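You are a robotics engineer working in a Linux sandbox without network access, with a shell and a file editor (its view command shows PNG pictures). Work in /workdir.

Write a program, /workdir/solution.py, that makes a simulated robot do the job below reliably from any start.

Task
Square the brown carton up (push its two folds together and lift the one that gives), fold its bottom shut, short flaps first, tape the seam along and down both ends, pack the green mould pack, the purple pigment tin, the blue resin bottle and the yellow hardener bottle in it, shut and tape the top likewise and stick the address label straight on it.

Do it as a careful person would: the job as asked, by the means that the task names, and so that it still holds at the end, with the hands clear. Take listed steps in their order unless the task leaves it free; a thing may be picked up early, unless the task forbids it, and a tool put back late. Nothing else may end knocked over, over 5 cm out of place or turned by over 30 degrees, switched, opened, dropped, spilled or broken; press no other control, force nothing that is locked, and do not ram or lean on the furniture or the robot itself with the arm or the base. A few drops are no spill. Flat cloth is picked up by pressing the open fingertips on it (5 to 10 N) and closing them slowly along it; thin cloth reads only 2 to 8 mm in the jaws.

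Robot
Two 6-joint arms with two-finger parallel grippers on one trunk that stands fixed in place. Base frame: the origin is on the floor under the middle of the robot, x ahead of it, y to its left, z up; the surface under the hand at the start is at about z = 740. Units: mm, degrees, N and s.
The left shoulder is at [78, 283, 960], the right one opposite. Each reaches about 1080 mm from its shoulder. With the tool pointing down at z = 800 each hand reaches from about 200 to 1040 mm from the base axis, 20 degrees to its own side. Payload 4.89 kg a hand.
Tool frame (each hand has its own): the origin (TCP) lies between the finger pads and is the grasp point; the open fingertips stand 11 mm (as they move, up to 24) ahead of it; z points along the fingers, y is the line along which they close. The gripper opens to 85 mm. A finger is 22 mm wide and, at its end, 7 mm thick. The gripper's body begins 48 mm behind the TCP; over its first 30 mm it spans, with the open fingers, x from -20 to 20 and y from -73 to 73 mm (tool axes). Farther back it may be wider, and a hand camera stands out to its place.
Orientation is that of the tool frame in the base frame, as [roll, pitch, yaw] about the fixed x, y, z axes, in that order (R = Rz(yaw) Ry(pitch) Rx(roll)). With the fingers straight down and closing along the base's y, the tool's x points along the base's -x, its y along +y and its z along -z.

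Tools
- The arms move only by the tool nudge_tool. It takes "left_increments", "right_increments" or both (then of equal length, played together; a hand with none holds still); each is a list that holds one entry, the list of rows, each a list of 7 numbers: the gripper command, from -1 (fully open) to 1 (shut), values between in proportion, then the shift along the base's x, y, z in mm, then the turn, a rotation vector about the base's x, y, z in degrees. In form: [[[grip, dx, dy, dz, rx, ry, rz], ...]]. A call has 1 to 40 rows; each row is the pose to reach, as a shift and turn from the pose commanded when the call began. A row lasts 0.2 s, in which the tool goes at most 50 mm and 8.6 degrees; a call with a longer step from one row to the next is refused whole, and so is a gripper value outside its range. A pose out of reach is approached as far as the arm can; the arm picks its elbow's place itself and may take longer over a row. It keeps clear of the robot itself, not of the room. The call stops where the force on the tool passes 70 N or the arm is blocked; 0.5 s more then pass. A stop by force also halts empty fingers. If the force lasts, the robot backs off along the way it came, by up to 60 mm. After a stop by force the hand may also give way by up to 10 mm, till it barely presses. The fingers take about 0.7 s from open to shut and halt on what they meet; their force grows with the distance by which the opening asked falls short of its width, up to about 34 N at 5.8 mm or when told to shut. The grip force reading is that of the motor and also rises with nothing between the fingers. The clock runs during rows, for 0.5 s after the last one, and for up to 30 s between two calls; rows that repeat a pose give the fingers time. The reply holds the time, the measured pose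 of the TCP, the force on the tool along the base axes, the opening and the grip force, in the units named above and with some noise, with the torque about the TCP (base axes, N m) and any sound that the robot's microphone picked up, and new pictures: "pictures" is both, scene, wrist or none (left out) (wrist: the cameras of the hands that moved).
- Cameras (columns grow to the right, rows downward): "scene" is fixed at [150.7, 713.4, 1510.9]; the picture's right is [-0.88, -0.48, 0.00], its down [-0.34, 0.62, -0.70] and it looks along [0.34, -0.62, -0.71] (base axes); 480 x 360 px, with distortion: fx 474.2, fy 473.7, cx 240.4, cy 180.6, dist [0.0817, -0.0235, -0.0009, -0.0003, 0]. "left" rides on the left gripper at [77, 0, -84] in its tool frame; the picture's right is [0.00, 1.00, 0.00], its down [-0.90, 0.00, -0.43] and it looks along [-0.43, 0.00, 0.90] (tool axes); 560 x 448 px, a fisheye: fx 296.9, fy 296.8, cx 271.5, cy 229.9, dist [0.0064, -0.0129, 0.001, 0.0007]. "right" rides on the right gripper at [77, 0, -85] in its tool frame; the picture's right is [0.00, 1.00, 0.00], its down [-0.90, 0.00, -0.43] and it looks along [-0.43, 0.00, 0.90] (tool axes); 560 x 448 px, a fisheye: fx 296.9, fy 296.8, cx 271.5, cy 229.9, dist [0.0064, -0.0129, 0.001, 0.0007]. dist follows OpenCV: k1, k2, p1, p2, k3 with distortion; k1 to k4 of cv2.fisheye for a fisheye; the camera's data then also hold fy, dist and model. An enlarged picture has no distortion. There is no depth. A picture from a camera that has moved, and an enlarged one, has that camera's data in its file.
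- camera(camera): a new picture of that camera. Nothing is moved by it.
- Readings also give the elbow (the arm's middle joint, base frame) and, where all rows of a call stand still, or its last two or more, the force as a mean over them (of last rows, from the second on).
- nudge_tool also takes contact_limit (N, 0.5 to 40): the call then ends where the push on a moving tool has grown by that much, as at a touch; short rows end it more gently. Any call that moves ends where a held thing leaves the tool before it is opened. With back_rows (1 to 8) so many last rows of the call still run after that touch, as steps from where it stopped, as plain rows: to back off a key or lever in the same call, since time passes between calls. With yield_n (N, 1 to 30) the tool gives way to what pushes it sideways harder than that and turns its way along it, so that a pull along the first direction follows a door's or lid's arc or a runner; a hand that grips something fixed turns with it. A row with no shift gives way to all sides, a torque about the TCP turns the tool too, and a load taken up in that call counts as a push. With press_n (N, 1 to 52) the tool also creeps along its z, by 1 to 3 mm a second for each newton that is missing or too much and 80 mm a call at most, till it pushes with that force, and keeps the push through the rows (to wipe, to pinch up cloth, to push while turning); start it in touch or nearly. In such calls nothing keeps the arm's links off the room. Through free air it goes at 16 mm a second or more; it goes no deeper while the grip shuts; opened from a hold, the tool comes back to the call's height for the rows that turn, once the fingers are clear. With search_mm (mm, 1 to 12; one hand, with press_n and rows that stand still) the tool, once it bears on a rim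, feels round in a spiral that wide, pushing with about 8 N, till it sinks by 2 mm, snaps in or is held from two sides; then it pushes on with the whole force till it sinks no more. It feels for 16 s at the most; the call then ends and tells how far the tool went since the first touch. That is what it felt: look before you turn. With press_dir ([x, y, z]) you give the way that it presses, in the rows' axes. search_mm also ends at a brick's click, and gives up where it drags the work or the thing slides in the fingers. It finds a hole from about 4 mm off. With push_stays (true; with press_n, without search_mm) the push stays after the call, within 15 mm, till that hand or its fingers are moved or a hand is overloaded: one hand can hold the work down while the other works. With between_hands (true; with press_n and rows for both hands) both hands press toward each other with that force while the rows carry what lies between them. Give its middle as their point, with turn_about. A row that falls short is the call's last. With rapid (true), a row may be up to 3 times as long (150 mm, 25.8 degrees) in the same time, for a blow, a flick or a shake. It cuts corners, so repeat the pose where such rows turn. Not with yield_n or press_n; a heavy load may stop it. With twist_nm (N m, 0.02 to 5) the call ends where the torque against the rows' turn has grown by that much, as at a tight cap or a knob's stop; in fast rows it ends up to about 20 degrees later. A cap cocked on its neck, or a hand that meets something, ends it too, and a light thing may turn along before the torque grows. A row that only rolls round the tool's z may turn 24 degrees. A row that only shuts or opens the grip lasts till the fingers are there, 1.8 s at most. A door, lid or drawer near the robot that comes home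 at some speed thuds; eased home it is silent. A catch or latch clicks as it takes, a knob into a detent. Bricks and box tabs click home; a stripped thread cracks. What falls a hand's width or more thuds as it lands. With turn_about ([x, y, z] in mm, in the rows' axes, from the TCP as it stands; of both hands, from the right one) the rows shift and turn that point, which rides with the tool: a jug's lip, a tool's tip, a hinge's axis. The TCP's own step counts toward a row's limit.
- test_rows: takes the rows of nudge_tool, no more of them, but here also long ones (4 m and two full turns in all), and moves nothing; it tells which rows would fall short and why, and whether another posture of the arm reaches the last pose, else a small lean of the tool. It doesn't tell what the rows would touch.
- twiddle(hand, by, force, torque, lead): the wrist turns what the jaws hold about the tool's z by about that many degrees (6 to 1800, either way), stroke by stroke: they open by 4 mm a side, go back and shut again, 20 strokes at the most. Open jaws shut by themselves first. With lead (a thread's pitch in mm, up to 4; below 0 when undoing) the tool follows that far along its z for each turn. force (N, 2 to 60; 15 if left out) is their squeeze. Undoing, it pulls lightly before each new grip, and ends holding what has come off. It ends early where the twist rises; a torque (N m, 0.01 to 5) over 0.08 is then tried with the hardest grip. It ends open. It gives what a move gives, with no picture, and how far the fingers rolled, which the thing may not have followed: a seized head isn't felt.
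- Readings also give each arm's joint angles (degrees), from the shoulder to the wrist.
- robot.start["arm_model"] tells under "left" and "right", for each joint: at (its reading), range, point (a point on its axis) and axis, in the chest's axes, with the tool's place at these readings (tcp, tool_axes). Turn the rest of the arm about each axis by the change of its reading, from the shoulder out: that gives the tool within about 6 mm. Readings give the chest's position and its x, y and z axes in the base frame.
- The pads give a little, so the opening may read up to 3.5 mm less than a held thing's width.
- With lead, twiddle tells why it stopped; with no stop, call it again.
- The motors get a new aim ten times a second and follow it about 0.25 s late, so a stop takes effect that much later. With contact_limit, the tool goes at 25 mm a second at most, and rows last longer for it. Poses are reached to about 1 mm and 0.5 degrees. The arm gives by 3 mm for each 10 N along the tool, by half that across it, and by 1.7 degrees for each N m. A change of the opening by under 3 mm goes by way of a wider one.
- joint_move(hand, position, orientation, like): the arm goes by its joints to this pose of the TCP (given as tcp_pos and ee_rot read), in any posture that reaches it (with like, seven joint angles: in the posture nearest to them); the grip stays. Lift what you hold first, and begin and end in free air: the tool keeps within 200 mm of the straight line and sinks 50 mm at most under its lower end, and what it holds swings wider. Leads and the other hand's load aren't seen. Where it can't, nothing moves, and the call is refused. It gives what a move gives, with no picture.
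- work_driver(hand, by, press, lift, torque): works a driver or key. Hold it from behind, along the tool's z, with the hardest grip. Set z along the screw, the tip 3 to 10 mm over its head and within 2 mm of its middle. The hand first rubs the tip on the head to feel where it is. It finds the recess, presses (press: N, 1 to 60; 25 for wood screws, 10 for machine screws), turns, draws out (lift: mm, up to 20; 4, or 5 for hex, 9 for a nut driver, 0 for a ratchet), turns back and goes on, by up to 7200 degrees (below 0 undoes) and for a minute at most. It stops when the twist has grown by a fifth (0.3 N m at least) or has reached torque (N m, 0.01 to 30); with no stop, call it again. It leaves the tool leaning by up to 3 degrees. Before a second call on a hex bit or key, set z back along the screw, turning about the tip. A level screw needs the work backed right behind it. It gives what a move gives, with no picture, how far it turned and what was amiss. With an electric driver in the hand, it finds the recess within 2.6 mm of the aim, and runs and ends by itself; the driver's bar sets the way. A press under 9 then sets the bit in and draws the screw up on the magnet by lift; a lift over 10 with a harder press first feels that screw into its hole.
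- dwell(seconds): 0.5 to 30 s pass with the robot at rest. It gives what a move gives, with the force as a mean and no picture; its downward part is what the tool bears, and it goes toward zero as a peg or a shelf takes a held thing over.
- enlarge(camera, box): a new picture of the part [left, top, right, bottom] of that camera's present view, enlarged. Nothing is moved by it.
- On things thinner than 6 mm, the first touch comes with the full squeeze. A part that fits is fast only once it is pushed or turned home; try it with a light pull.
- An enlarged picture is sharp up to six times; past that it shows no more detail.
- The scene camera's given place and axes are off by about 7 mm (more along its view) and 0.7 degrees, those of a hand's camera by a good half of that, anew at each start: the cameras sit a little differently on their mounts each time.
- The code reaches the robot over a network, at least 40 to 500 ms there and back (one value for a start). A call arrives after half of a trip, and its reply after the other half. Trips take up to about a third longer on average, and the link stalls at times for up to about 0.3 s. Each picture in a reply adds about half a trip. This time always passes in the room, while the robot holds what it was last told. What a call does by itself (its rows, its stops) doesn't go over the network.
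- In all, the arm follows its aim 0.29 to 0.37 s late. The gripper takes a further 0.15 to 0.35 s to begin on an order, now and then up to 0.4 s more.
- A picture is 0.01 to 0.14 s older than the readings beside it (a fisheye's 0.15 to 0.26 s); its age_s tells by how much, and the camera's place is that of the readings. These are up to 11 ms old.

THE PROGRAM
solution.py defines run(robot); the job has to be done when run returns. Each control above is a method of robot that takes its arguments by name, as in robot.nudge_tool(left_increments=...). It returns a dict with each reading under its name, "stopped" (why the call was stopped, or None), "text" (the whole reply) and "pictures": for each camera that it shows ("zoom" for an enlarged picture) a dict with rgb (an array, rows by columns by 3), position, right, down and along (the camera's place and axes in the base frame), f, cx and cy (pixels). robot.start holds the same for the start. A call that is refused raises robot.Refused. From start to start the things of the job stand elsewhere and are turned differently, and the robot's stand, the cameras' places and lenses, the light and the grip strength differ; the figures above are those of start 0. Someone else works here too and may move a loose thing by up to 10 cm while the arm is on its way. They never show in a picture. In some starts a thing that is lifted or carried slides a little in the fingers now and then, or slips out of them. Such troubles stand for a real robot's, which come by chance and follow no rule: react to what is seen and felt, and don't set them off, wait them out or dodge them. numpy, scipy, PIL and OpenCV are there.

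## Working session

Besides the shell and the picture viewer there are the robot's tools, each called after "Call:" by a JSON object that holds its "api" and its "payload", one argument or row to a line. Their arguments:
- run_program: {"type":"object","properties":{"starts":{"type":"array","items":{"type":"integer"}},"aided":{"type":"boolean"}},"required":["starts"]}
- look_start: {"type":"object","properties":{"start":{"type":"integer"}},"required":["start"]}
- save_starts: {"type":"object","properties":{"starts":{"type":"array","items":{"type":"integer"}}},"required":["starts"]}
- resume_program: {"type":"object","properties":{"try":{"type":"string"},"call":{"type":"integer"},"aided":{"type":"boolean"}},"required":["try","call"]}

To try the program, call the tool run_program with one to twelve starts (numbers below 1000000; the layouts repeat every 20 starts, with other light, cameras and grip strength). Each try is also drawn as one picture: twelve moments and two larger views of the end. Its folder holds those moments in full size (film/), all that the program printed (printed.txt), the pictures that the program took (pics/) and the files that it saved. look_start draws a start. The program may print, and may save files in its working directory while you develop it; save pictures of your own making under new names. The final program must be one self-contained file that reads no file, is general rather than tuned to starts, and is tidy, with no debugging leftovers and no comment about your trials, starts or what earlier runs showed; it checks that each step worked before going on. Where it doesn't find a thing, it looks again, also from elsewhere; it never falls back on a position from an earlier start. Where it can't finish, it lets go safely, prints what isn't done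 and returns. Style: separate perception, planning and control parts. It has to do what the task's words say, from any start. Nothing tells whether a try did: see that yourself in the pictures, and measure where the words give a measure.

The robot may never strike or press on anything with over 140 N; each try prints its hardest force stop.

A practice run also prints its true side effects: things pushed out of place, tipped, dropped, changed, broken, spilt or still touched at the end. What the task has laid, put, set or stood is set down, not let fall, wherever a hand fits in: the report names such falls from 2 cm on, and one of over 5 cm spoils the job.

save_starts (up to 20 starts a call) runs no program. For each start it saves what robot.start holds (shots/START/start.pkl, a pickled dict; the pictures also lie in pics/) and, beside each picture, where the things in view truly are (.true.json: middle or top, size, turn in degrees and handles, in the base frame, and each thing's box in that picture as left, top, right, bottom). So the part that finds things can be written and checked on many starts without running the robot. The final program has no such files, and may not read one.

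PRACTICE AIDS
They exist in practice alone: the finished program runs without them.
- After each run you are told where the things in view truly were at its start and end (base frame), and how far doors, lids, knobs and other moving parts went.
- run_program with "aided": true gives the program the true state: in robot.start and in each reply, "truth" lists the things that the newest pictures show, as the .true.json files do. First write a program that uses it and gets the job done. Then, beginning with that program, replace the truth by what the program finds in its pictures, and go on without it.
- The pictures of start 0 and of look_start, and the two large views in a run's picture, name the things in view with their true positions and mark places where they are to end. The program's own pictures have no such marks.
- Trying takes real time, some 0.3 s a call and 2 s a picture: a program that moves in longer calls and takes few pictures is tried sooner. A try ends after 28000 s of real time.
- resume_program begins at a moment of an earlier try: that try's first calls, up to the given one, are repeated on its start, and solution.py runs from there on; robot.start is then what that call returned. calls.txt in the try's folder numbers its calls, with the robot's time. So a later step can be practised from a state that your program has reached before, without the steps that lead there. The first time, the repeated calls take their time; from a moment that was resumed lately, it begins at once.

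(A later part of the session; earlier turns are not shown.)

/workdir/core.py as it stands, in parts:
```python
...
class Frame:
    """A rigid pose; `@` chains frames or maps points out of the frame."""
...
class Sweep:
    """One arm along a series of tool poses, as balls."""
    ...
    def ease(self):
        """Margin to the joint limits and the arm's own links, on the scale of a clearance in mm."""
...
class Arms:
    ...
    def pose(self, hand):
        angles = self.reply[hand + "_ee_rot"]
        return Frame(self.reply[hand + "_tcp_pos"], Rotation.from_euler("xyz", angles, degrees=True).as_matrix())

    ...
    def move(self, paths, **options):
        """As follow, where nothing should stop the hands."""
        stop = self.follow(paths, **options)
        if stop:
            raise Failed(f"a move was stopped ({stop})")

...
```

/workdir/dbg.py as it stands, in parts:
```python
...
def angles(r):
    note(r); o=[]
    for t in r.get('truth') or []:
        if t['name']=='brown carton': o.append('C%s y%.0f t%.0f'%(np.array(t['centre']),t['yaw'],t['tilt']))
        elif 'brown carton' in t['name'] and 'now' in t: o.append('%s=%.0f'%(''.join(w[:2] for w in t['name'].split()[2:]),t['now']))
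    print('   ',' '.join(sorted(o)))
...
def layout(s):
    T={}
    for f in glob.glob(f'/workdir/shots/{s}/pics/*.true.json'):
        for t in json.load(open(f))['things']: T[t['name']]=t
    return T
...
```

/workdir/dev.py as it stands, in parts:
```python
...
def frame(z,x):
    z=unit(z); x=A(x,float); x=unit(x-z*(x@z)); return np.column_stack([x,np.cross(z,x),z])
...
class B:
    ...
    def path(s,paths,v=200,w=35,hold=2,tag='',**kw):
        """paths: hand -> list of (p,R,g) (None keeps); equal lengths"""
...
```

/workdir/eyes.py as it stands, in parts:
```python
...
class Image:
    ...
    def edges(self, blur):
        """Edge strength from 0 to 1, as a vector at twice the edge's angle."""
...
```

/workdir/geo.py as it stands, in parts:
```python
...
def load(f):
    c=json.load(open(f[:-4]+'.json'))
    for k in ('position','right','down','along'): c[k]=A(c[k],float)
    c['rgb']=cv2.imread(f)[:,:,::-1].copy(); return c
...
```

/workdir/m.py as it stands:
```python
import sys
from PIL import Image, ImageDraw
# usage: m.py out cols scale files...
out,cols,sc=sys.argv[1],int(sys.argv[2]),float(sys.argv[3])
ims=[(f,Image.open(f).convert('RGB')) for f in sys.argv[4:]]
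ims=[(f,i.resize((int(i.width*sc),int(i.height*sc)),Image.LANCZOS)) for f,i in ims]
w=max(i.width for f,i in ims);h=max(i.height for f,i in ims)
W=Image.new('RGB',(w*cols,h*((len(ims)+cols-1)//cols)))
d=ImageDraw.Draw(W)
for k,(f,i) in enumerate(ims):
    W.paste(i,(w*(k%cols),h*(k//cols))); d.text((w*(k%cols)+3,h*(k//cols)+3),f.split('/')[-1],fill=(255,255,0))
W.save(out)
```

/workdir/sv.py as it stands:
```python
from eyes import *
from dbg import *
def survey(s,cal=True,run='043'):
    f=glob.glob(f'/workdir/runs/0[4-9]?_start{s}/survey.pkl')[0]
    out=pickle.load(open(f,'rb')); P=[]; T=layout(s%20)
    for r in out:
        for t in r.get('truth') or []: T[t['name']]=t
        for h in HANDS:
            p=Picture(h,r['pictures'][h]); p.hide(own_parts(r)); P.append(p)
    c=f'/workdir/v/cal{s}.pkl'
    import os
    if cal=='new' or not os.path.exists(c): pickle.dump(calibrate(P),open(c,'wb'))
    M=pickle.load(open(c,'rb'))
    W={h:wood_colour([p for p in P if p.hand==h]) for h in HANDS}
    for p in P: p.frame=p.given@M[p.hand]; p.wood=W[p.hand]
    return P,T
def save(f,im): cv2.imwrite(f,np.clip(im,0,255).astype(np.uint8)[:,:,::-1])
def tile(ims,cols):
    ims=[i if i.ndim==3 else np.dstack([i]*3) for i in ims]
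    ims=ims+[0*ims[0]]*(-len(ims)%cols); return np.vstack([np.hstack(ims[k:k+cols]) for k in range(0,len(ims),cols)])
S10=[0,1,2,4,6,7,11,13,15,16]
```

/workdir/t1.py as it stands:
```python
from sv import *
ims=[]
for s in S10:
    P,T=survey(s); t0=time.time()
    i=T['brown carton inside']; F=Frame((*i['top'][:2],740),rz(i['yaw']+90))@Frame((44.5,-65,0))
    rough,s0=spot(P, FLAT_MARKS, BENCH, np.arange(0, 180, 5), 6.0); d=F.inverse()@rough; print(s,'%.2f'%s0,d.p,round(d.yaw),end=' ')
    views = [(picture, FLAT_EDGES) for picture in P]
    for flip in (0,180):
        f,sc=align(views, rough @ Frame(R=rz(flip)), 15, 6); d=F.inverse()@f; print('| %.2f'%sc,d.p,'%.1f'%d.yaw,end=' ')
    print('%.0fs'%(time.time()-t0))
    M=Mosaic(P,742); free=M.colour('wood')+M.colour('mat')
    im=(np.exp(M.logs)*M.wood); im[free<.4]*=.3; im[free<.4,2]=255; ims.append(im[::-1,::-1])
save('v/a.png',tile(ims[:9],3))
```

```bash
cd /workdir; cat > /tmp/q.py <<'E'
import sys; sys.path.insert(0,'/workdir')
from job import *
import collections
N=collections.defaultdict(list)
for s in range(20):
    for n,t in layout(s).items():
        if 'size' in t and 'brown' not in n: N[n].append((s,t['size'],t.get('centre')))
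for n,v in N.items(): print(n,len(v),v[0][1],v[0][2])
for s in range(20):
    t=layout(s)['red tape gun']; G=Frame(t['centre'],rz(t['yaw'])); o=[]
    for h in HANDS:
        for tilt in (0,15,30):
            P=G@Frame((-48,-18,0),ry(-tilt)@rz(180)@DOWN); S=Sweep(h,[P,P+120*Z],60); o.append('%4.0f'%min(S.ease(),S.gap([])))
        o.append(str(S.q[0].round().astype(int)))
    print(s,t['centre'][:2],t['yaw'],*o)
E
python3 /tmp/q.py
```

```text
green mould pack 20 [55.0, 55.0, 42.0] [290.0, -169.0, 761.0]
purple pigment tin 20 [41.0, 41.0, 32.0] [265.0, -101.0, 756.0]
blue resin bottle 20 [38.0, 38.0, 80.0] [419.0, -162.0, 780.0]
yellow hardener bottle 20 [31.0, 31.0, 70.0] [590.0, -5.0, 775.0]
address label 20 [54.0, 100.0, 0.0] [568.0, -120.0, 815.0]
label feeder 16 [72.0, 140.0, 136.0] [648.0, -119.0, 808.0]
red cottage roof 18 [94.0, 94.0, 62.0] [532.0, -288.0, 771.0]
carton leaflet 13 [420.0, 193.0, 265.0] [737.0, 196.0, 873.0]
upper cottage storey 19 [57.0, 57.0, 54.0] [435.0, -258.0, 767.0]
red tape gun 20 [307.0, 125.0, 58.0] [464.0, 329.0, 769.0]
lower cottage storey 13 [58.0, 57.0, 46.0] [357.0, -303.0, 763.0]
garden base 4 [240.0, 170.0, 27.0] [482.0, -538.0, 753.0]
garden leaflet 6 [420.0, 193.0, 265.0] [776.0, -538.0, 873.0]
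red turret top 7 [36.0, 36.0, 28.0] [382.0, -293.0, 754.0]
battery tea light 3 [37.0, 37.0, 34.0] [372.0, -373.0, 757.0]
fir tree 1 [32.0, 32.0, 66.0] [872.0, -339.0, 773.0]
0 [464.0, 329.0] -2.0  -11   -6  -18 [ -8  36 162 228  85 171]  119  100   79 [  62   57   71  142  117 -119]
1 [538.0, 261.0] -1.0  -18  -16  -15 [   7   32  146  207   93 -175]  119  102   82 [  55   53   80  151  114 -128]
2 [540.0, 376.0] 0.0    3    8   12 [-14  32 152 213  83 168]   50  101   81 [  59   65   53  135  115 -125]
3 [503.0, 263.0] 3.0    1    6    9 [  10   32  149  211   96 -169]  119  102   84 [  56   51   85  155  114 -131]
4 [445.0, 231.0] -4.0   -7   -2    1 [  15   33  156  218   95 -171]  119  100   79 [  60   47   92  153  117 -119]
5 [590.0, 364.0] -3.0    6   11   14 [-11  32 144 205  83 168]  -15   85   81 [  56   68   47  132  115 -125]
6 [388.0, 258.0] -1.0   -5   -5  -59 [  14   40  165  234   96 -169]  116   85   54 [  65   47   91  152  117 -117]
7 [382.0, 245.0] 2.0   19    1  -33 [  20   36  163  227  101 -161]  112   81   50 [  65   45   96  156  116 -121]
8 [459.0, 393.0] 3.0   10    4  -62 [-21  40 165 233  81 164]   98  100   80 [  64   63   59  137  116 -122]
9 [411.0, 333.0] 0.0  -14  -36 -120 [-10  52 170 251  85 172]  119  100   75 [  66   55   75  143  117 -117]
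10 [471.0, 333.0] -5.0    5   13  -17 [-11  36 161 226  82 166]  119   99   78 [  62   58   68  138  117 -116]
11 [476.0, 239.0] 49.0  110   98   75 [  28   28  132  168  119 -105]  -25  -25  -25 [ 46  45 103 178  88 177]
12 [420.0, 328.0] -3.0   -4  -20 -109 [-10  48 169 246  83 168]  119   99   77 [  65   55   74  141  118 -115]
13 [558.0, 433.0] 5.0    8   14   18 [-20  32 149 210  82 167]  -48  -48   77 [  59   74   35  128  114 -130]
14 [502.0, 434.0] -2.0   50   27   -6 [-30  33 159 218  75 152]  -48   22   78 [  63   73   36  123  117 -118]
15 [544.0, 325.0] 1.0  -29  -28  -28 [ -3  32 149 210  89 178]  119  102   82 [  57   59   67  144  114 -128]
16 [527.0, 334.0] 34.0   97   83   68 [  10   30  141  194  110 -140]   25   28   26 [  52   55   80  163   99 -164]
17 [501.0, 316.0] -3.0  -15  -12  -10 [ -4  33 155 218  86 174]  119  100   79 [  60   57   70  142  116 -121]
18 [596.0, 379.0] 8.0  -36  -36  -36 [ -8  32 142 204  90 180]  -48   86   87 [  55   67   50  139  111 -137]
19 [438.0, 232.0] -6.0  -16  -12  -10 [  14   34  158  221   94 -173]  119   99   78 [  61   47   91  151  117 -116]
```

```bash
cd /workdir; python3 -c "
import pickle
s=pickle.load(open('shots/11/start.pkl','rb'))
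for j in s['arm_model']['right']['joints'] if 'joints' in s['arm_model']['right'] else s['arm_model']['right']: print(j)
print(s.keys())
"; sed -n 1,12p runs/038_start3/calls.txt | cut -c1-200; tail -5 runs/038_start3/calls.txt | cut -c1-200; python3 m.py v/a.png 2 1 runs/038_start3/pics/407_right.png runs/038_start3/pics/417_zoom.png runs/038_start3/pics/437_zoom.png runs/038_start3/pics/447_zoom.png
```

```text
at
range
point
axis
slides
tcp
tool_axes
dict_keys(['stopped', 'text', 'clock', 'left_tcp_pos', 'left_ee_rot', 'left_ft_force', 'left_ft_torque', 'left_opening', 'left_grasp_force', 'left_joint angles', 'left_elbow', 'right_tcp_pos', 'right_ee_rot', 'right_ft_force', 'right_ft_torque', 'right_opening', 'right_grasp_force', 'right_joint angles', 'right_elbow', 'chest position', 'chest axes', 'pictures', 'arm_model'])
1 3.2 s nudge_tool
2 4.7 s nudge_tool
3 6.4 s nudge_tool
4 7.3 s nudge_tool
5 9.0 s nudge_tool
6 10.0 s nudge_tool
7 12.3 s nudge_tool
8 14.8 s nudge_tool
9 18.9 s nudge_tool
10 19.0 s camera
11 20.1 s nudge_tool
12 22.6 s nudge_tool
372 825.0 s nudge_tool
373 827.3 s nudge_tool
374 828.7 s nudge_tool
375 834.7 s nudge_tool
376 834.9 s enlarge
```

View /workdir/v/a.png

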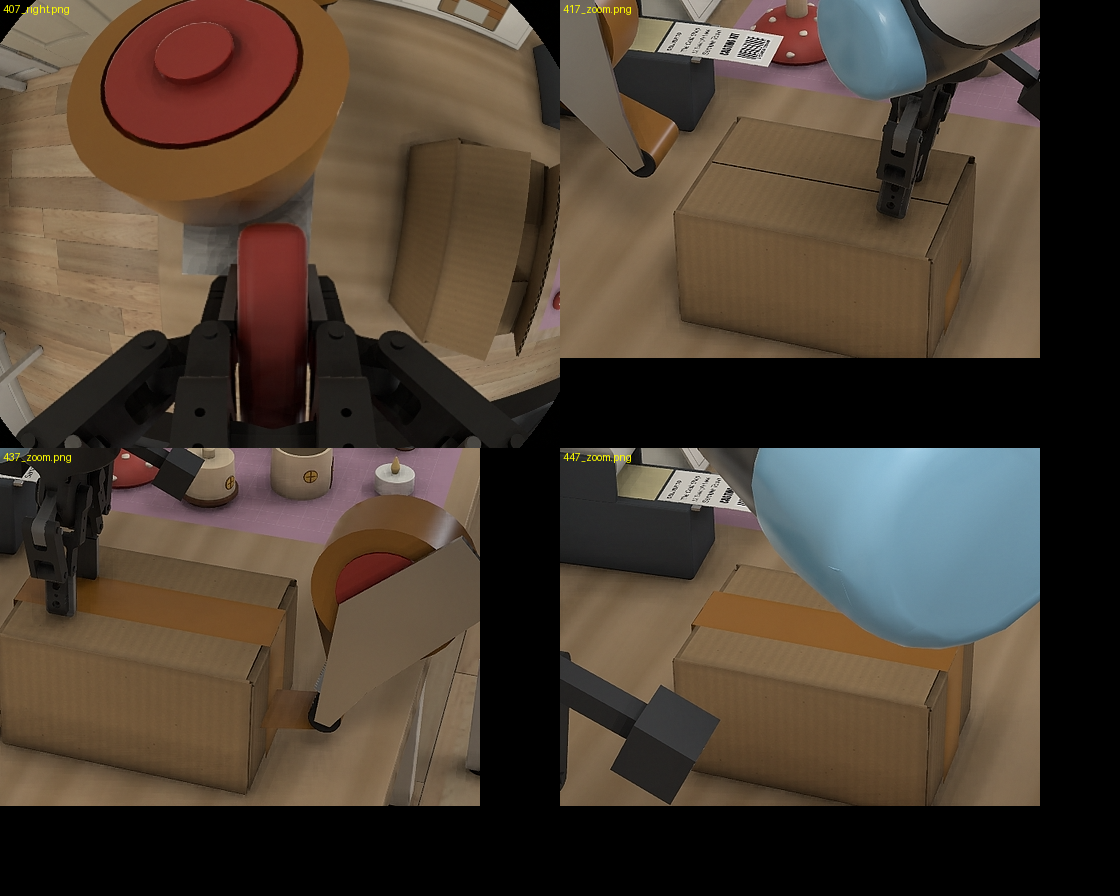

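```bash
cd /workdir; python3 -c "
import pickle
s=pickle.load(open('shots/11/start.pkl','rb'))
print(s['arm_model']['right']['range'],s['arm_model']['left']['range'])
for k in range(20):
    s=pickle.load(open(f'shots/{k}/start.pkl','rb')); print(k,s['chest position'],s['left_tcp_pos'],s['right_tcp_pos'],s['right_ee_rot'],s['pictures']['scene']['position'].round() if hasattr(s['pictures']['scene']['position'],'round') else s['pictures']['scene']['position'])
"; cat runs/020_start3/printed.txt | cut -c1-200; grep -n "truth\|inside" -m3 shots/3/pics/*scene*.true.json | cut -c1-300
```

```text
[[-170.0, 170.0], [-95.0, 112.0], [0.0, 0.0], [2.0, 164.0], [-66.0, 273.0], [-170.0, 170.0], [-175.0, 175.0]] [[-170.0, 170.0], [-95.0, 112.0], [0.0, 0.0], [2.0, 164.0], [-66.0, 273.0], [-170.0, 170.0], [-175.0, 175.0]]
0 [-0.1, 0.1, 960.1] [630.6, 358.3, 1082.2] [574.5, -198.6, 1061.5] [180.0, 0.0, 180.0] [ 151.  713. 1511.]
1 [-0.0, -0.1, 960.2] [576.5, 216.4, 1059.1] [561.9, -387.8, 1035.7] [-179.9, 0.0, -179.9] [-504. 1392. 2287.]
2 [0.1, -0.0, 960.1] [580.9, 274.0, 1021.9] [728.9, -331.7, 1000.7] [-180.0, 0.0, -179.9] [ 303. -521. 1695.]
3 [-0.0, -0.0, 960.1] [574.5, 245.4, 1080.4] [596.1, -328.7, 1041.1] [180.0, 0.0, -180.0] [ 181. 1014. 1570.]
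4 [-0.1, -0.0, 960.1] [556.5, 65.3, 1022.9] [588.1, -385.9, 1058.5] [-179.9, 0.0, -179.9] [ 236.  555. 1484.]
5 [0.1, -0.0, 959.9] [511.6, 339.0, 1010.6] [579.6, -141.0, 1054.7] [-180.0, 0.0, -180.0] [ 222.  111. 1783.]
6 [0.0, -0.2, 959.9] [547.6, 119.2, 1054.4] [571.2, -352.0, 1036.5] [180.0, 0.0, -180.0] [ 150.  720. 1423.]
7 [0.1, -0.0, 960.2] [553.6, 87.3, 1001.6] [587.9, -517.8, 1008.8] [-180.0, 0.0, 180.0] [  41. 1152. 2004.]
8 [0.2, -0.0, 960.0] [651.4, 463.1, 1037.7] [595.4, -121.6, 1010.4] [-180.0, 0.0, -180.0] [  71.  764. 1370.]
9 [-0.1, 0.0, 959.9] [540.4, 344.1, 1005.5] [590.5, -213.3, 1063.2] [-180.0, 0.0, 180.0] [ 182. -644. 1474.]
10 [-0.1, -0.1, 960.1] [581.4, 308.9, 1046.2] [681.2, -239.1, 995.0] [-180.0, 0.0, -180.0] [ 155.  766. 1421.]
11 [-0.0, 0.1, 960.0] [623.7, 296.3, 1050.6] [675.5, -233.3, 1022.3] [180.0, 0.0, 180.0] [ 972. -592. 1494.]
12 [0.0, -0.0, 960.0] [560.3, 289.0, 1053.3] [535.0, -166.6, 1088.1] [180.0, 0.0, 180.0] [ -73.  636. 1429.]
13 [0.0, 0.0, 959.9] [624.9, 491.7, 1004.2] [594.9, -35.4, 997.8] [-180.0, 0.0, 180.0] [ 206.  916. 1363.]
14 [0.2, -0.2, 960.1] [649.8, 474.2, 1012.1] [549.7, -109.6, 1058.3] [-180.0, 0.0, -180.0] [-274. 1203. 2036.]
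15 [0.0, -0.1, 960.0] [659.3, 365.4, 994.0] [583.1, -286.0, 1090.0] [180.0, 0.0, 180.0] [  39. -569. 1347.]
16 [0.0, -0.1, 960.0] [608.0, 278.0, 1086.2] [672.9, -334.7, 1053.0] [-180.0, 0.0, -180.0] [  46.   18. 1646.]
17 [0.2, 0.1, 960.2] [562.7, 299.2, 1066.1] [521.0, -207.1, 1066.6] [-180.0, 0.0, 180.0] [ 243.   95. 1798.]
18 [-0.0, 0.1, 960.1] [603.4, 394.2, 1098.1] [548.3, -116.2, 1075.1] [180.0, 0.0, 180.0] [ 356.  887. 1352.]
19 [0.0, 0.0, 960.1] [616.8, 156.5, 1030.9] [631.1, -391.7, 1082.4] [-180.0, 0.0, 180.0] [ 282.  639. 1416.]
dz {'left': np.float64(0.46528156775020957), 'right': np.float64(0.2652815677502778)}
sq t12 l p[491. 176. 765.] e[2.1 8.7 0.8] F[ 1.4 31.8 -0.4] T[ 0.64 -0.04 -0.24] o39.9
sq t12 r p[ 472. -168.  770.] e[  0.  -10.6   1.3] F[ -1.2 -32.    1.5] T[-0.57 -0.01  0.06] o40.1
107 t19 l p[485.  85. 769.] e[ 0.4 -0.6  0.1] F[ 0.2  1.6 -1.1] T[ 0.07  0.02 -0.04] o39.9
107 t19 r p[ 473. -109.  890.] e[-1.5  1.3  1.8] F[1.  0.2 5.4] T[ 0.06  0.01 -0.07] o40.1
    C[478. -38. 747.] y-93 t3 babofl=0 batofl=0 bawa=70 lebofl=0 letofl=0 lewa=110 ribofl=-0 ritofl=-0 riwa=110
left off t23 r p[ 473. -103.  888.] e[-1.6  0.7  2.9] F[-0.3  0.3  8. ] T[ 0.09  0.   -0.06] o40.1
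129 t25 r p[476. -56. 868.] e[-1.5  0.3  1.8] F[ 0.1 -0.5  2.5] T[ 0.03 -0.01  0.01] o40.1
stopped in row 5 (right hand): the force on the tool changed by as much as was asked; the commanded pose now lies on the row's line, as far along as the tool got
over t27 r p[477. -47. 859.] e[0. 0. 0.] F[0.6 0.6 2.2] T[ 0.03  0.03 -0.03] o40.1
over t31 r p[477. -48. 858.] e[ 0.  -1.1 -1.3] F[ 0.  -0.3  0.1] T[-0.01 -0.03 -0.02] o40.1
    C[479. -27. 742.] y-93 t0 babofl=0 batofl=0 bawa=45 frbofl=0 frtofl=0 lewa=135 ribofl=-0 ritofl=-0 riwa=135
None
    C[479. -24. 742.] y-93 t0 babofl=0 batofl=0 bawa=90 letofl=-0 lewa=90 ribofl=-0 ritofl=-0 riwa=90
30.486758718304714
squeeze t46 l p[477.  92. 824.] e[ 2.2 12.9  2.3] F[ 1.9 41.5  0.9] T[ 0.54 -0.06  0.04] o61.3
squeeze t46 r p[ 465. -138.  822.] e[  0.7 -11.9   0.1] F[ -2.2 -42.   -0.5] T[-0.52 -0.05 -0.17] o62.3
carried t51 l p[496. 134. 875.] e[ 2.2 11.5  4.1] F[-0.6 35.9  1.4] T[ 0.11  0.13 -0.46] o61.3
carried t51 r p[495. -96. 869.] e[  1.4 -13.1  -1.2] F[  0.6 -36.2  -2.2] T[-0.38 -0.13  0.3 ] o61.3
down t53 l p[497. 136. 870.] e[ 3.1 12.8  5. ] F[-0.4 40.   5.4] T[-0.06  0.12 -0.57] o61.9
down t53 r p[495. -95. 865.] e[  1.8 -11.9   0.7] F[  0.6 -36.1   4.2] T[-0.21  0.24  0.34] o62.8
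    C[415.  24. 859.] y-89 t90 babofl=0 batofl=0 bawa=94 lebofl=-0 letofl=-0 lewa=86 ribofl=-0 ritofl=-0 riwa=86
Traceback (most recent call last):
  File "solution.py", line 12, in run
    carry(a,P,B,U0,size); zoom(robot,U1.p,70,k)
    ~~~~~^^^^^^^^^^^^^^^
  File "/workdir/job.py", line 45, in carry
    a.move(P['off'],speed=60); a.move(P['away'])
    ~~~~~~^^^^^^^^^^^^^^^^^^^
  File "/workdir/core.py", line 317, in move
    raise Failed(f"a move was stopped ({stop})")
core.Failed: a move was stopped (stopped in row 3 (right hand): the held thing left the tool; the commanded pose is now the measured one)
1:{"time_s": 0.0, "things": [{"name": "brown carton", "centre": [484.0, 70.0, 742.0], "size": [190.0, 101.0, 4.0], "yaw": -93.0, "tilt": 0, "foot_top_z": [740.0, 743.0], "box": [222, 246, 260, 257]}, {"name": "green mould pack", "centre": [357.0, -225.0, 761.0], "size": [55.0, 55.0, 42.0], "yaw": -9
```

```bash
cd /workdir; mkdir -p old; cp core.py eyes.py job.py dbg.py sv.py old/; mv dev.py kin.py lib0.py st.py t1.py ur.py lay.py geo.py job.py old/
cat > base.py <<'E'
"""Makes up, packs, tapes and labels a carton with two arms.

The parts, in order: geometry and shapes, perception, planning, control.
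Lengths are in mm, angles in degrees and forces in N.
"""
import functools
import itertools
import re

import cv2
import numpy as np
from scipy import ndimage
from scipy.optimize import least_squares
from scipy.spatial import ConvexHull

# ================================================================ geometry

HANDS = ("left", "right")
SIDE = {"left": 1, "right": -1}
OTHER = {"left": "right", "right": "left"}
X, Y, Z = np.eye(3)
TABLE = 740.0


class Failed(Exception):
    """A step cannot be finished."""


def require(condition, complaint):
    if not condition:
        raise Failed(complaint)


def vec(*values):
    return np.array(values, float)


def dot(a, b):
    return (a * b).sum(-1)


def norm(v):
    return np.sqrt(dot(v, v))


def unit(v):
    return v / (norm(v)[..., None] + 1e-12)


def sin(degrees):
    return np.sin(np.radians(degrees))


def cos(degrees):
    return np.cos(np.radians(degrees))


def wrap(degrees, period=360):
    return (degrees + period / 2) % period - period / 2


def heading(v):
    return np.degrees(np.arctan2(v[..., 1], v[..., 0]))


def level(angle):
    return np.stack([cos(angle), sin(angle), np.zeros_like(angle)], -1)


def turn(vector):
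    return cv2.Rodrigues(np.radians(vector))[0]


def rotvec(matrix):
    return np.degrees(cv2.Rodrigues(matrix)[0][:, 0])


def rx(degrees):
    return turn(X * degrees)


def ry(degrees):
    return turn(Y * degrees)


def rz(degrees):
    return turn(Z * degrees)


DOWN = ry(180)


class Frame:
    """A rigid pose. `@` chains frames or maps points out of the frame; `+` and `-` shift it."""

    def __init__(self, p=(0, 0, 0), R=np.eye(3)):
        self.p, self.R = np.array(p, float), R

    def __matmul__(self, other):
        if isinstance(other, Frame):
            return Frame(self.p + self.R @ other.p, self.R @ other.R)
        return self.p + np.asarray(other, float) @ self.R.T

    def __add__(self, shift):
        return Frame(self.p + shift, self.R)

    def __sub__(self, shift):
        return Frame(self.p - shift, self.R)

    def inverse(self):
        return Frame(-self.R.T @ self.p, self.R.T)

    def turned(self, yaw):
        return Frame(self.p, self.R @ rz(yaw))

    def toward(self, other, part):
        return Frame(self.p + (other.p - self.p) * part, turn(rotvec(other.R @ self.R.T) * part) @ self.R)

    def apart(self, other):
        return norm(other.p - self.p), norm(rotvec(other.R @ self.R.T))

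    @property
    def yaw(self):
        return heading(self.R[:, 0])


def on_table(x, y, yaw=0.0, z=TABLE):
    return Frame((x, y, z), rz(yaw))


def moved(pose, move):
    """A pose shifted and turned (x, y, yaw) on the table."""
    return Frame(pose.p + (*move[:2], 0), rz(move[2]) @ pose.R)


def best_of(options, score, enough=np.inf):
    """The option with the highest score, or the first that scores enough; with its score."""
    top, choice = -np.inf, None
    for option in options:
        value = score(option)
        if value > top:
            top, choice = value, option
            if top >= enough:
                break
    return choice, top


class Block:
    """A box about a frame's origin, with its upright edges rounded by `blunt`."""

    def __init__(self, frame, size, blunt=0):
        self.frame, self.half, self.blunt = frame, np.array(size, float) / 2, blunt

    def distance(self, points):
        over = np.abs((points - self.frame.p) @ self.frame.R) - self.half
        flat = over[..., :2] + self.blunt
        over = np.stack([norm(np.maximum(flat, 0)) + np.minimum(flat.max(-1), 0) - self.blunt, over[..., 2]], -1)
        return norm(np.maximum(over, 0)) + np.minimum(over.max(-1), 0)

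    def corners(self):
        return self.frame @ (self.half * list(itertools.product((-1, 1), repeat=3)))

    def balls(self, radius=12):
        """Balls (x, y, z, radius) along the edges."""
        radius = min(radius, self.half.min())
        axes = [np.linspace(radius - h, h - radius, int((h - radius) / 14) + 2) for h in self.half]
        grid = np.stack(np.meshgrid(*axes), -1).reshape(-1, 3)
        grid = np.unique(grid[(np.abs(grid) > self.half - radius - 0.1).sum(1) >= 2], axis=0)
        return np.column_stack([self.frame @ grid, np.full(len(grid), radius)])


def carried(frame, balls):
    return np.column_stack([frame @ balls[:, :3], balls[:, 3]])


# ================================================================ the robot's shape

UPPER_ARM, FOREARM, ARM_OFFSET, WRIST_LINK, WRIST_TO_TCP = 425.0, 392.0, 134.0, 100.0, 242.1
JOINT_LOW, JOINT_HIGH = vec(-165, -90, 12, -60, 8, -172), vec(165, 107, 158, 267, 168, 172)
COLUMN = {hand: vec(60, 420 * SIDE[hand], 960) for hand in HANDS}
TRUNK = Block(Frame((20, 0, 600)), (320, 1100, 410))
LINK_BALLS = (3, 4, 9, 4, 11, 3, 4, 5)
EYE = Frame((77, 0, -85), ry(-25.5) @ rz(90))


def joints_for(hand, p, R):
    """Joint angles of the elbow-up posture for tool poses (any number at once)."""
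    side, z = SIDE[hand], R[..., 2]
    wrist = p - WRIST_TO_TCP * z - COLUMN[hand]
    swing = heading(wrist) + side * np.degrees(np.arcsin(np.clip(ARM_OFFSET / norm(wrist[..., :2]), -1, 1)))
    ahead, normal = level(swing), level(swing + 90)
    link = unit(np.cross(z, normal))
    end = wrist - WRIST_LINK * link
    u, v = dot(end, ahead), end[..., 2]
    bend = np.degrees(np.arccos(np.clip((u * u + v * v - UPPER_ARM ** 2 - FOREARM ** 2) / (2 * UPPER_ARM * FOREARM), -1, 1)))
    lean = np.degrees(np.arctan2(u, v) - np.arctan2(FOREARM * sin(bend), UPPER_ARM + FOREARM * cos(bend)))
    pitch = wrap(lean + bend - 14 - np.degrees(np.arctan2(dot(link, ahead), link[..., 2]))) + 104
    yaw = 90 + side * np.degrees(np.arctan2(dot(z, normal), dot(z, np.cross(normal, link))))
    roll = side * np.degrees(np.arctan2(dot(np.cross(link, R[..., 0]), z), -dot(link, R[..., 0])))
    return np.stack([-side * swing, lean, bend, pitch, yaw, roll], -1)


def arm_at(hand, q):
    """Tool position, tool axes and the arm's links (start, end, radius) for joint angles."""
    side = SIDE[hand]
    ahead, normal = level(-side * q[..., 0]), level(90 - side * q[..., 0])

    def along(angle):
        return ahead * sin(angle)[..., None] + Z * cos(angle)[..., None]

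    base, inward = COLUMN[hand] + 0 * ahead, -side * normal
    elbow = base + UPPER_ARM * along(q[..., 1])
    end = elbow + FOREARM * along(q[..., 1] + q[..., 2])
    link = along(q[..., 1] + q[..., 2] - q[..., 3] + 90)
    wrist = end + ARM_OFFSET * inward + WRIST_LINK * link
    z = np.cross(normal, link) * sin(q[..., 4:5]) + inward * cos(q[..., 4:5])
    x = -link * cos(q[..., 5:6]) + side * np.cross(z, link) * sin(q[..., 5:6])
    links = [(base - 160 * Z, base + 10 * Z, 62), (base, base + 148 * inward, 62),
             (base + 138 * inward, elbow + 138 * inward, 52), (elbow + 148 * inward, elbow + 7 * inward, 60),
             (elbow + 7 * inward, end + 7 * inward, 42), (end - 8 * inward, end + 70 * inward, 42),
             (wrist - 125 * link, wrist - 50 * link, 46), (wrist - 25 * z, wrist + 100 * z, 43)]
    return wrist + WRIST_TO_TCP * z, np.stack([x, np.cross(z, x), z], -1), links


def tip_reach(opening):
    """How far the fingertips stand ahead of the TCP."""
    return np.sqrt(57.15 ** 2 - (opening / 2 - 4.9) ** 2) - 33


def gripper_balls(opening):
    """The gripper's body, camera and fingers as balls in the tool frame."""
    tip, half = tip_reach(opening), opening / 2
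    balls = [(0, 0, -80, 32), (0, 0, -110, 38), (87, 0, -98, 21), (58, 0, -112, 14), (-47, 0, -110, 19)]
    for s in (1, -1):
        balls += [(x, s * (half + 4), tip - z, 6) for x in (-5, 5) for z in (6, 17, 28)]
        balls += [(0, s * (half + 9), tip - 42, 15), (0, s * (half * 0.7 + 24), tip - 60, 19), (0, s * (44 + half * 0.22), -62, 19)]
    return np.array(balls, float)


def fingertip(point, R, opening, edge=0):
    """Tool pose that puts the fingertips (edge 1 or -1: their edge toward or away from the camera) at a point."""
    return Frame(point - R @ vec(11 * edge, 0, tip_reach(opening)), R)


def ball_gap(a, b):
    """Least gap between two sets of balls, moment by moment."""
    squares = dot(a[..., :3], a[..., :3])[:, :, None] + dot(b[..., :3], b[..., :3])[:, None] - 2 * a[..., :3] @ b[..., :3].swapaxes(1, 2)
    return (np.sqrt(np.maximum(squares, 0)) - a[:, :, None, 3] - b[:, None, :, 3]).min()


class Sweep:
    """One arm along a series of tool poses, as balls."""

    def __init__(self, hand, poses, opening, load=None):
        p, R = np.array([pose.p for pose in poses]), np.array([pose.R for pose in poses])
        self.q = joints_for(hand, p, R)
        arm = [np.concatenate([a + (b - a) * t, np.full((len(p), 1), r)], -1)
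               for (a, b, r), count in zip(arm_at(hand, self.q)[2], LINK_BALLS) for t in np.linspace(0, 1, count)]
        tool = gripper_balls(opening) if load is None else np.vstack([gripper_balls(opening), load])
        tool = np.concatenate([p[:, None] + np.einsum("nij,kj->nki", R, tool[:, :3]),
                               np.broadcast_to(tool[:, 3:], (len(p), len(tool), 1))], -1)
        self.balls = np.concatenate([np.stack(arm, 1), tool], 1)

    def links(self, first, last=None):
        return self.balls[:, sum(LINK_BALLS[:first]):last and sum(LINK_BALLS[:last])]

    def ease(self):
        """Margin to the joint limits, the arm's own links, the trunk and the table, on the scale of a gap in mm."""
        if np.abs(np.diff(self.q, axis=0)).max(initial=0) > 100:
            return -1000.0
        body = self.links(3)[:, :sum(LINK_BALLS[3:]) + 5]
        return min(5 * np.minimum(self.q - JOINT_LOW, JOINT_HIGH - self.q).min(), 2 * (ball_gap(self.links(0, 3), self.links(6)) - 24),
                   ball_gap(self.links(4, 5), self.links(8)) - 10, self.gap([TRUNK]), (body[..., 2] - body[..., 3]).min() - TABLE - 10)

    def gap(self, obstacles):
        return balls_to(self.links(3), obstacles)


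def balls_to(balls, obstacles):
    return min(((obstacle.distance(balls[..., :3]) - balls[..., 3]).min() for obstacle in obstacles), default=np.inf)


# ================================================================ the things' shapes


class Item:
    """One of the goods, and how it is packed: depth of the grip, place on the carton's floor, lean on the way in."""

    def __init__(self, name, colour, width, height, depth, place, lean=0, square=False, cap=0):
        self.name, self.colour, self.width, self.height, self.square, self.cap = name, colour, width, height, square, cap
        self.depth, self.place, self.lean = depth, place, lean

    def block(self, foot):
        return Block(foot @ Frame(Z * self.height / 2), (self.width, self.width, self.height), 0 if self.square else self.width / 2)


GOODS = (Item("green mould pack", "green", 55, 42, 22, (-58, 0), -21, square=True),
         Item("purple pigment tin", "purple", 41, 32, 20, (60, 0), 21),
         Item("blue resin bottle", "blue", 38, 80, 42, (0, 26), cap=12),
         Item("yellow hardener bottle", "yellow", 31, 70, 38, (0, -30), cap=12))

BOARD, FLAP = 3.5, 65.0
HALF, HINGE = (95.0, 65.0), (47.0, 51.0)  # of the short and the long walls: distance from the middle, height of the hinges
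SHORT, LONG = 0, 1
END, TOP, FLOOR = HALF[SHORT] + BOARD, 53.0, -46.0
OPEN, SHUT = (0, 0, 0, 0), (90, 90, 90, 90)


class Carton:
    """The erected carton: x along its seam, z toward the end that is being worked on.

    Walls and flaps count round from +x; a flap's angle counts inward from upright."""

    def __init__(self, frame, upper=OPEN, lower=OPEN, skew=0.0):
        self.frame, self.upper, self.lower, self.skew = frame, vec(*upper), vec(*lower), skew

    def changed(self, **changes):
        return Carton(**{**vars(self), **changes})

    def with_flaps(self, kind, angle):
        return self.changed(upper=np.where(np.arange(4) % 2 == kind, angle, self.upper))

    def reversed(self):
        """The same carton, described from its other end."""
        return Carton(self.frame @ Frame(R=rx(180)), self.lower[[0, 3, 2, 1]], self.upper[[0, 3, 2, 1]], -self.skew)

    def forward(self):
        """The same carton, described with x away from the robot."""
        if self.frame.R[0, 0] >= 0:
            return self
        return Carton(self.frame.turned(180), np.roll(self.upper, 2), np.roll(self.lower, 2), self.skew)

    def wall(self, k):
        """Frame in the middle of a wall's inner face, with x outward."""
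        across = HALF[LONG] * vec(sin(self.skew), cos(self.skew), 0)
        middle = (HALF[SHORT] * X, across)[k % 2] * (1 if k < 2 else -1)
        return self.frame @ Frame(middle, rz(90 * k - self.skew * (k % 2 == SHORT)))

    def flap(self, k, end=1):
        hinge = self.wall(k) @ Frame(Z * end * HINGE[k % 2], ry(-end * (self.upper if end > 0 else self.lower)[k]))
        return Block(hinge @ Frame((BOARD / 2, 0, end * FLAP / 2)), (BOARD, 2 * HALF[1 - k % 2] - 4, FLAP))

    def walls(self):
        return [Block(self.wall(k) @ Frame(X * BOARD / 2), (BOARD, 2 * HALF[1 - k % 2] + BOARD, 2 * HINGE[k % 2])) for k in range(4)]

    def panels(self):
        return self.walls() + [self.flap(k, end) for end in (1, -1) for k in range(4)]

    def hull(self):
        corners = self.frame.inverse() @ np.vstack([panel.corners() for panel in self.panels()])
        return Block(self.frame @ Frame((corners.min(0) + corners.max(0)) / 2), np.ptp(corners, axis=0))

    def set_down(self):
        """The same carton at the height at which it rests on the table."""
        return self.changed(frame=self.frame + Z * (TABLE - self.hull().corners()[:, 2].min()))


# The flat carton's frame lies under its middle, with x toward its top and y toward the fold that stays down.
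STAYING_FOLD, RISING_FOLD = 157.0, -163.0


def flat_block(flat):
    return Block(flat @ Frame((0, (STAYING_FOLD + RISING_FOLD) / 2, 6)), (232, STAYING_FOLD - RISING_FOLD, 12))


# The gun's frame lies in its middle, with x toward its head and z along the roll's axle.
GUN_HEIGHT, GUN_WEIGHT = 29.0, vec(0, 0, -4.0)
ROLL, ROLLER, ROLLER_RADIUS = vec(36.5, 8, 0), vec(141.5, -51, 0), 12.0
GUN_BALLS = np.vstack([[(*ROLL + 30 * level(angle), 27) for angle in range(0, 360, 40)], [(x, -18, 0, 16) for x in range(-140, -20, 22)],
                       [(141, -51, z, 13) for z in (-16, 0, 16)], [(100, -35, z, 22) for z in (-8, 8)]])


def gun_blocks(gun):
    return [Block(gun @ Frame(ROLL), (109, 109, 58), 54.5), Block(gun @ Frame((-90, -18, 0)), (126, 22, 36)),
            Block(gun @ Frame((105, -30, 0), rz(-30)), (104, 56, 58), 14)]


# The label's frame lies on the table under its middle, with x toward the feeder; the leaflet's at its foot, with x to the back.
LABEL_HEIGHT, LABEL_PART = 75.0, 100 / 3


def feeder_blocks(label):
    return [Block(label @ Frame((80, 0, 37)), (140, 72, 74)), Block(label @ Frame((100, 0, 68)), (100, 72, 136))]


def label_block(label):
    return Block(label @ Frame(Z * LABEL_HEIGHT), (100, 54, 6))


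def leaflet_blocks(leaflet):
    """The leaning board, and the wall behind it."""
    return [Block(leaflet @ Frame((104, 0, 132), ry(36)), (14, 424, 330)), Block(leaflet @ Frame((305, 0, 500)), (200, 3000, 1000))]
E
python3 - <<'E'
import sys; sys.path[:0]=['/workdir']
import base as b
sys.path.insert(0,'/workdir/old')
import core
print(b.EYE.R-core.EYE.R)
c=b.Carton(b.Frame()); print(c.hull().half*2, c.changed(upper=b.SHUT,lower=b.SHUT).hull().half*2, c.set_down().frame.p, c.with_flaps(1,-56).hull().half*2)
E
```

```text
[[ 5.52674090e-17  2.75234474e-04 -5.77516416e-04]
 [ 0.00000000e+00  6.12323400e-17  0.00000000e+00]
 [ 2.63612018e-17 -5.77516416e-04 -2.75234474e-04]]
[197. 137. 232.] [197. 137. 109.] [  0.   0. 856.] [197.         241.68923476 228.        ]
```

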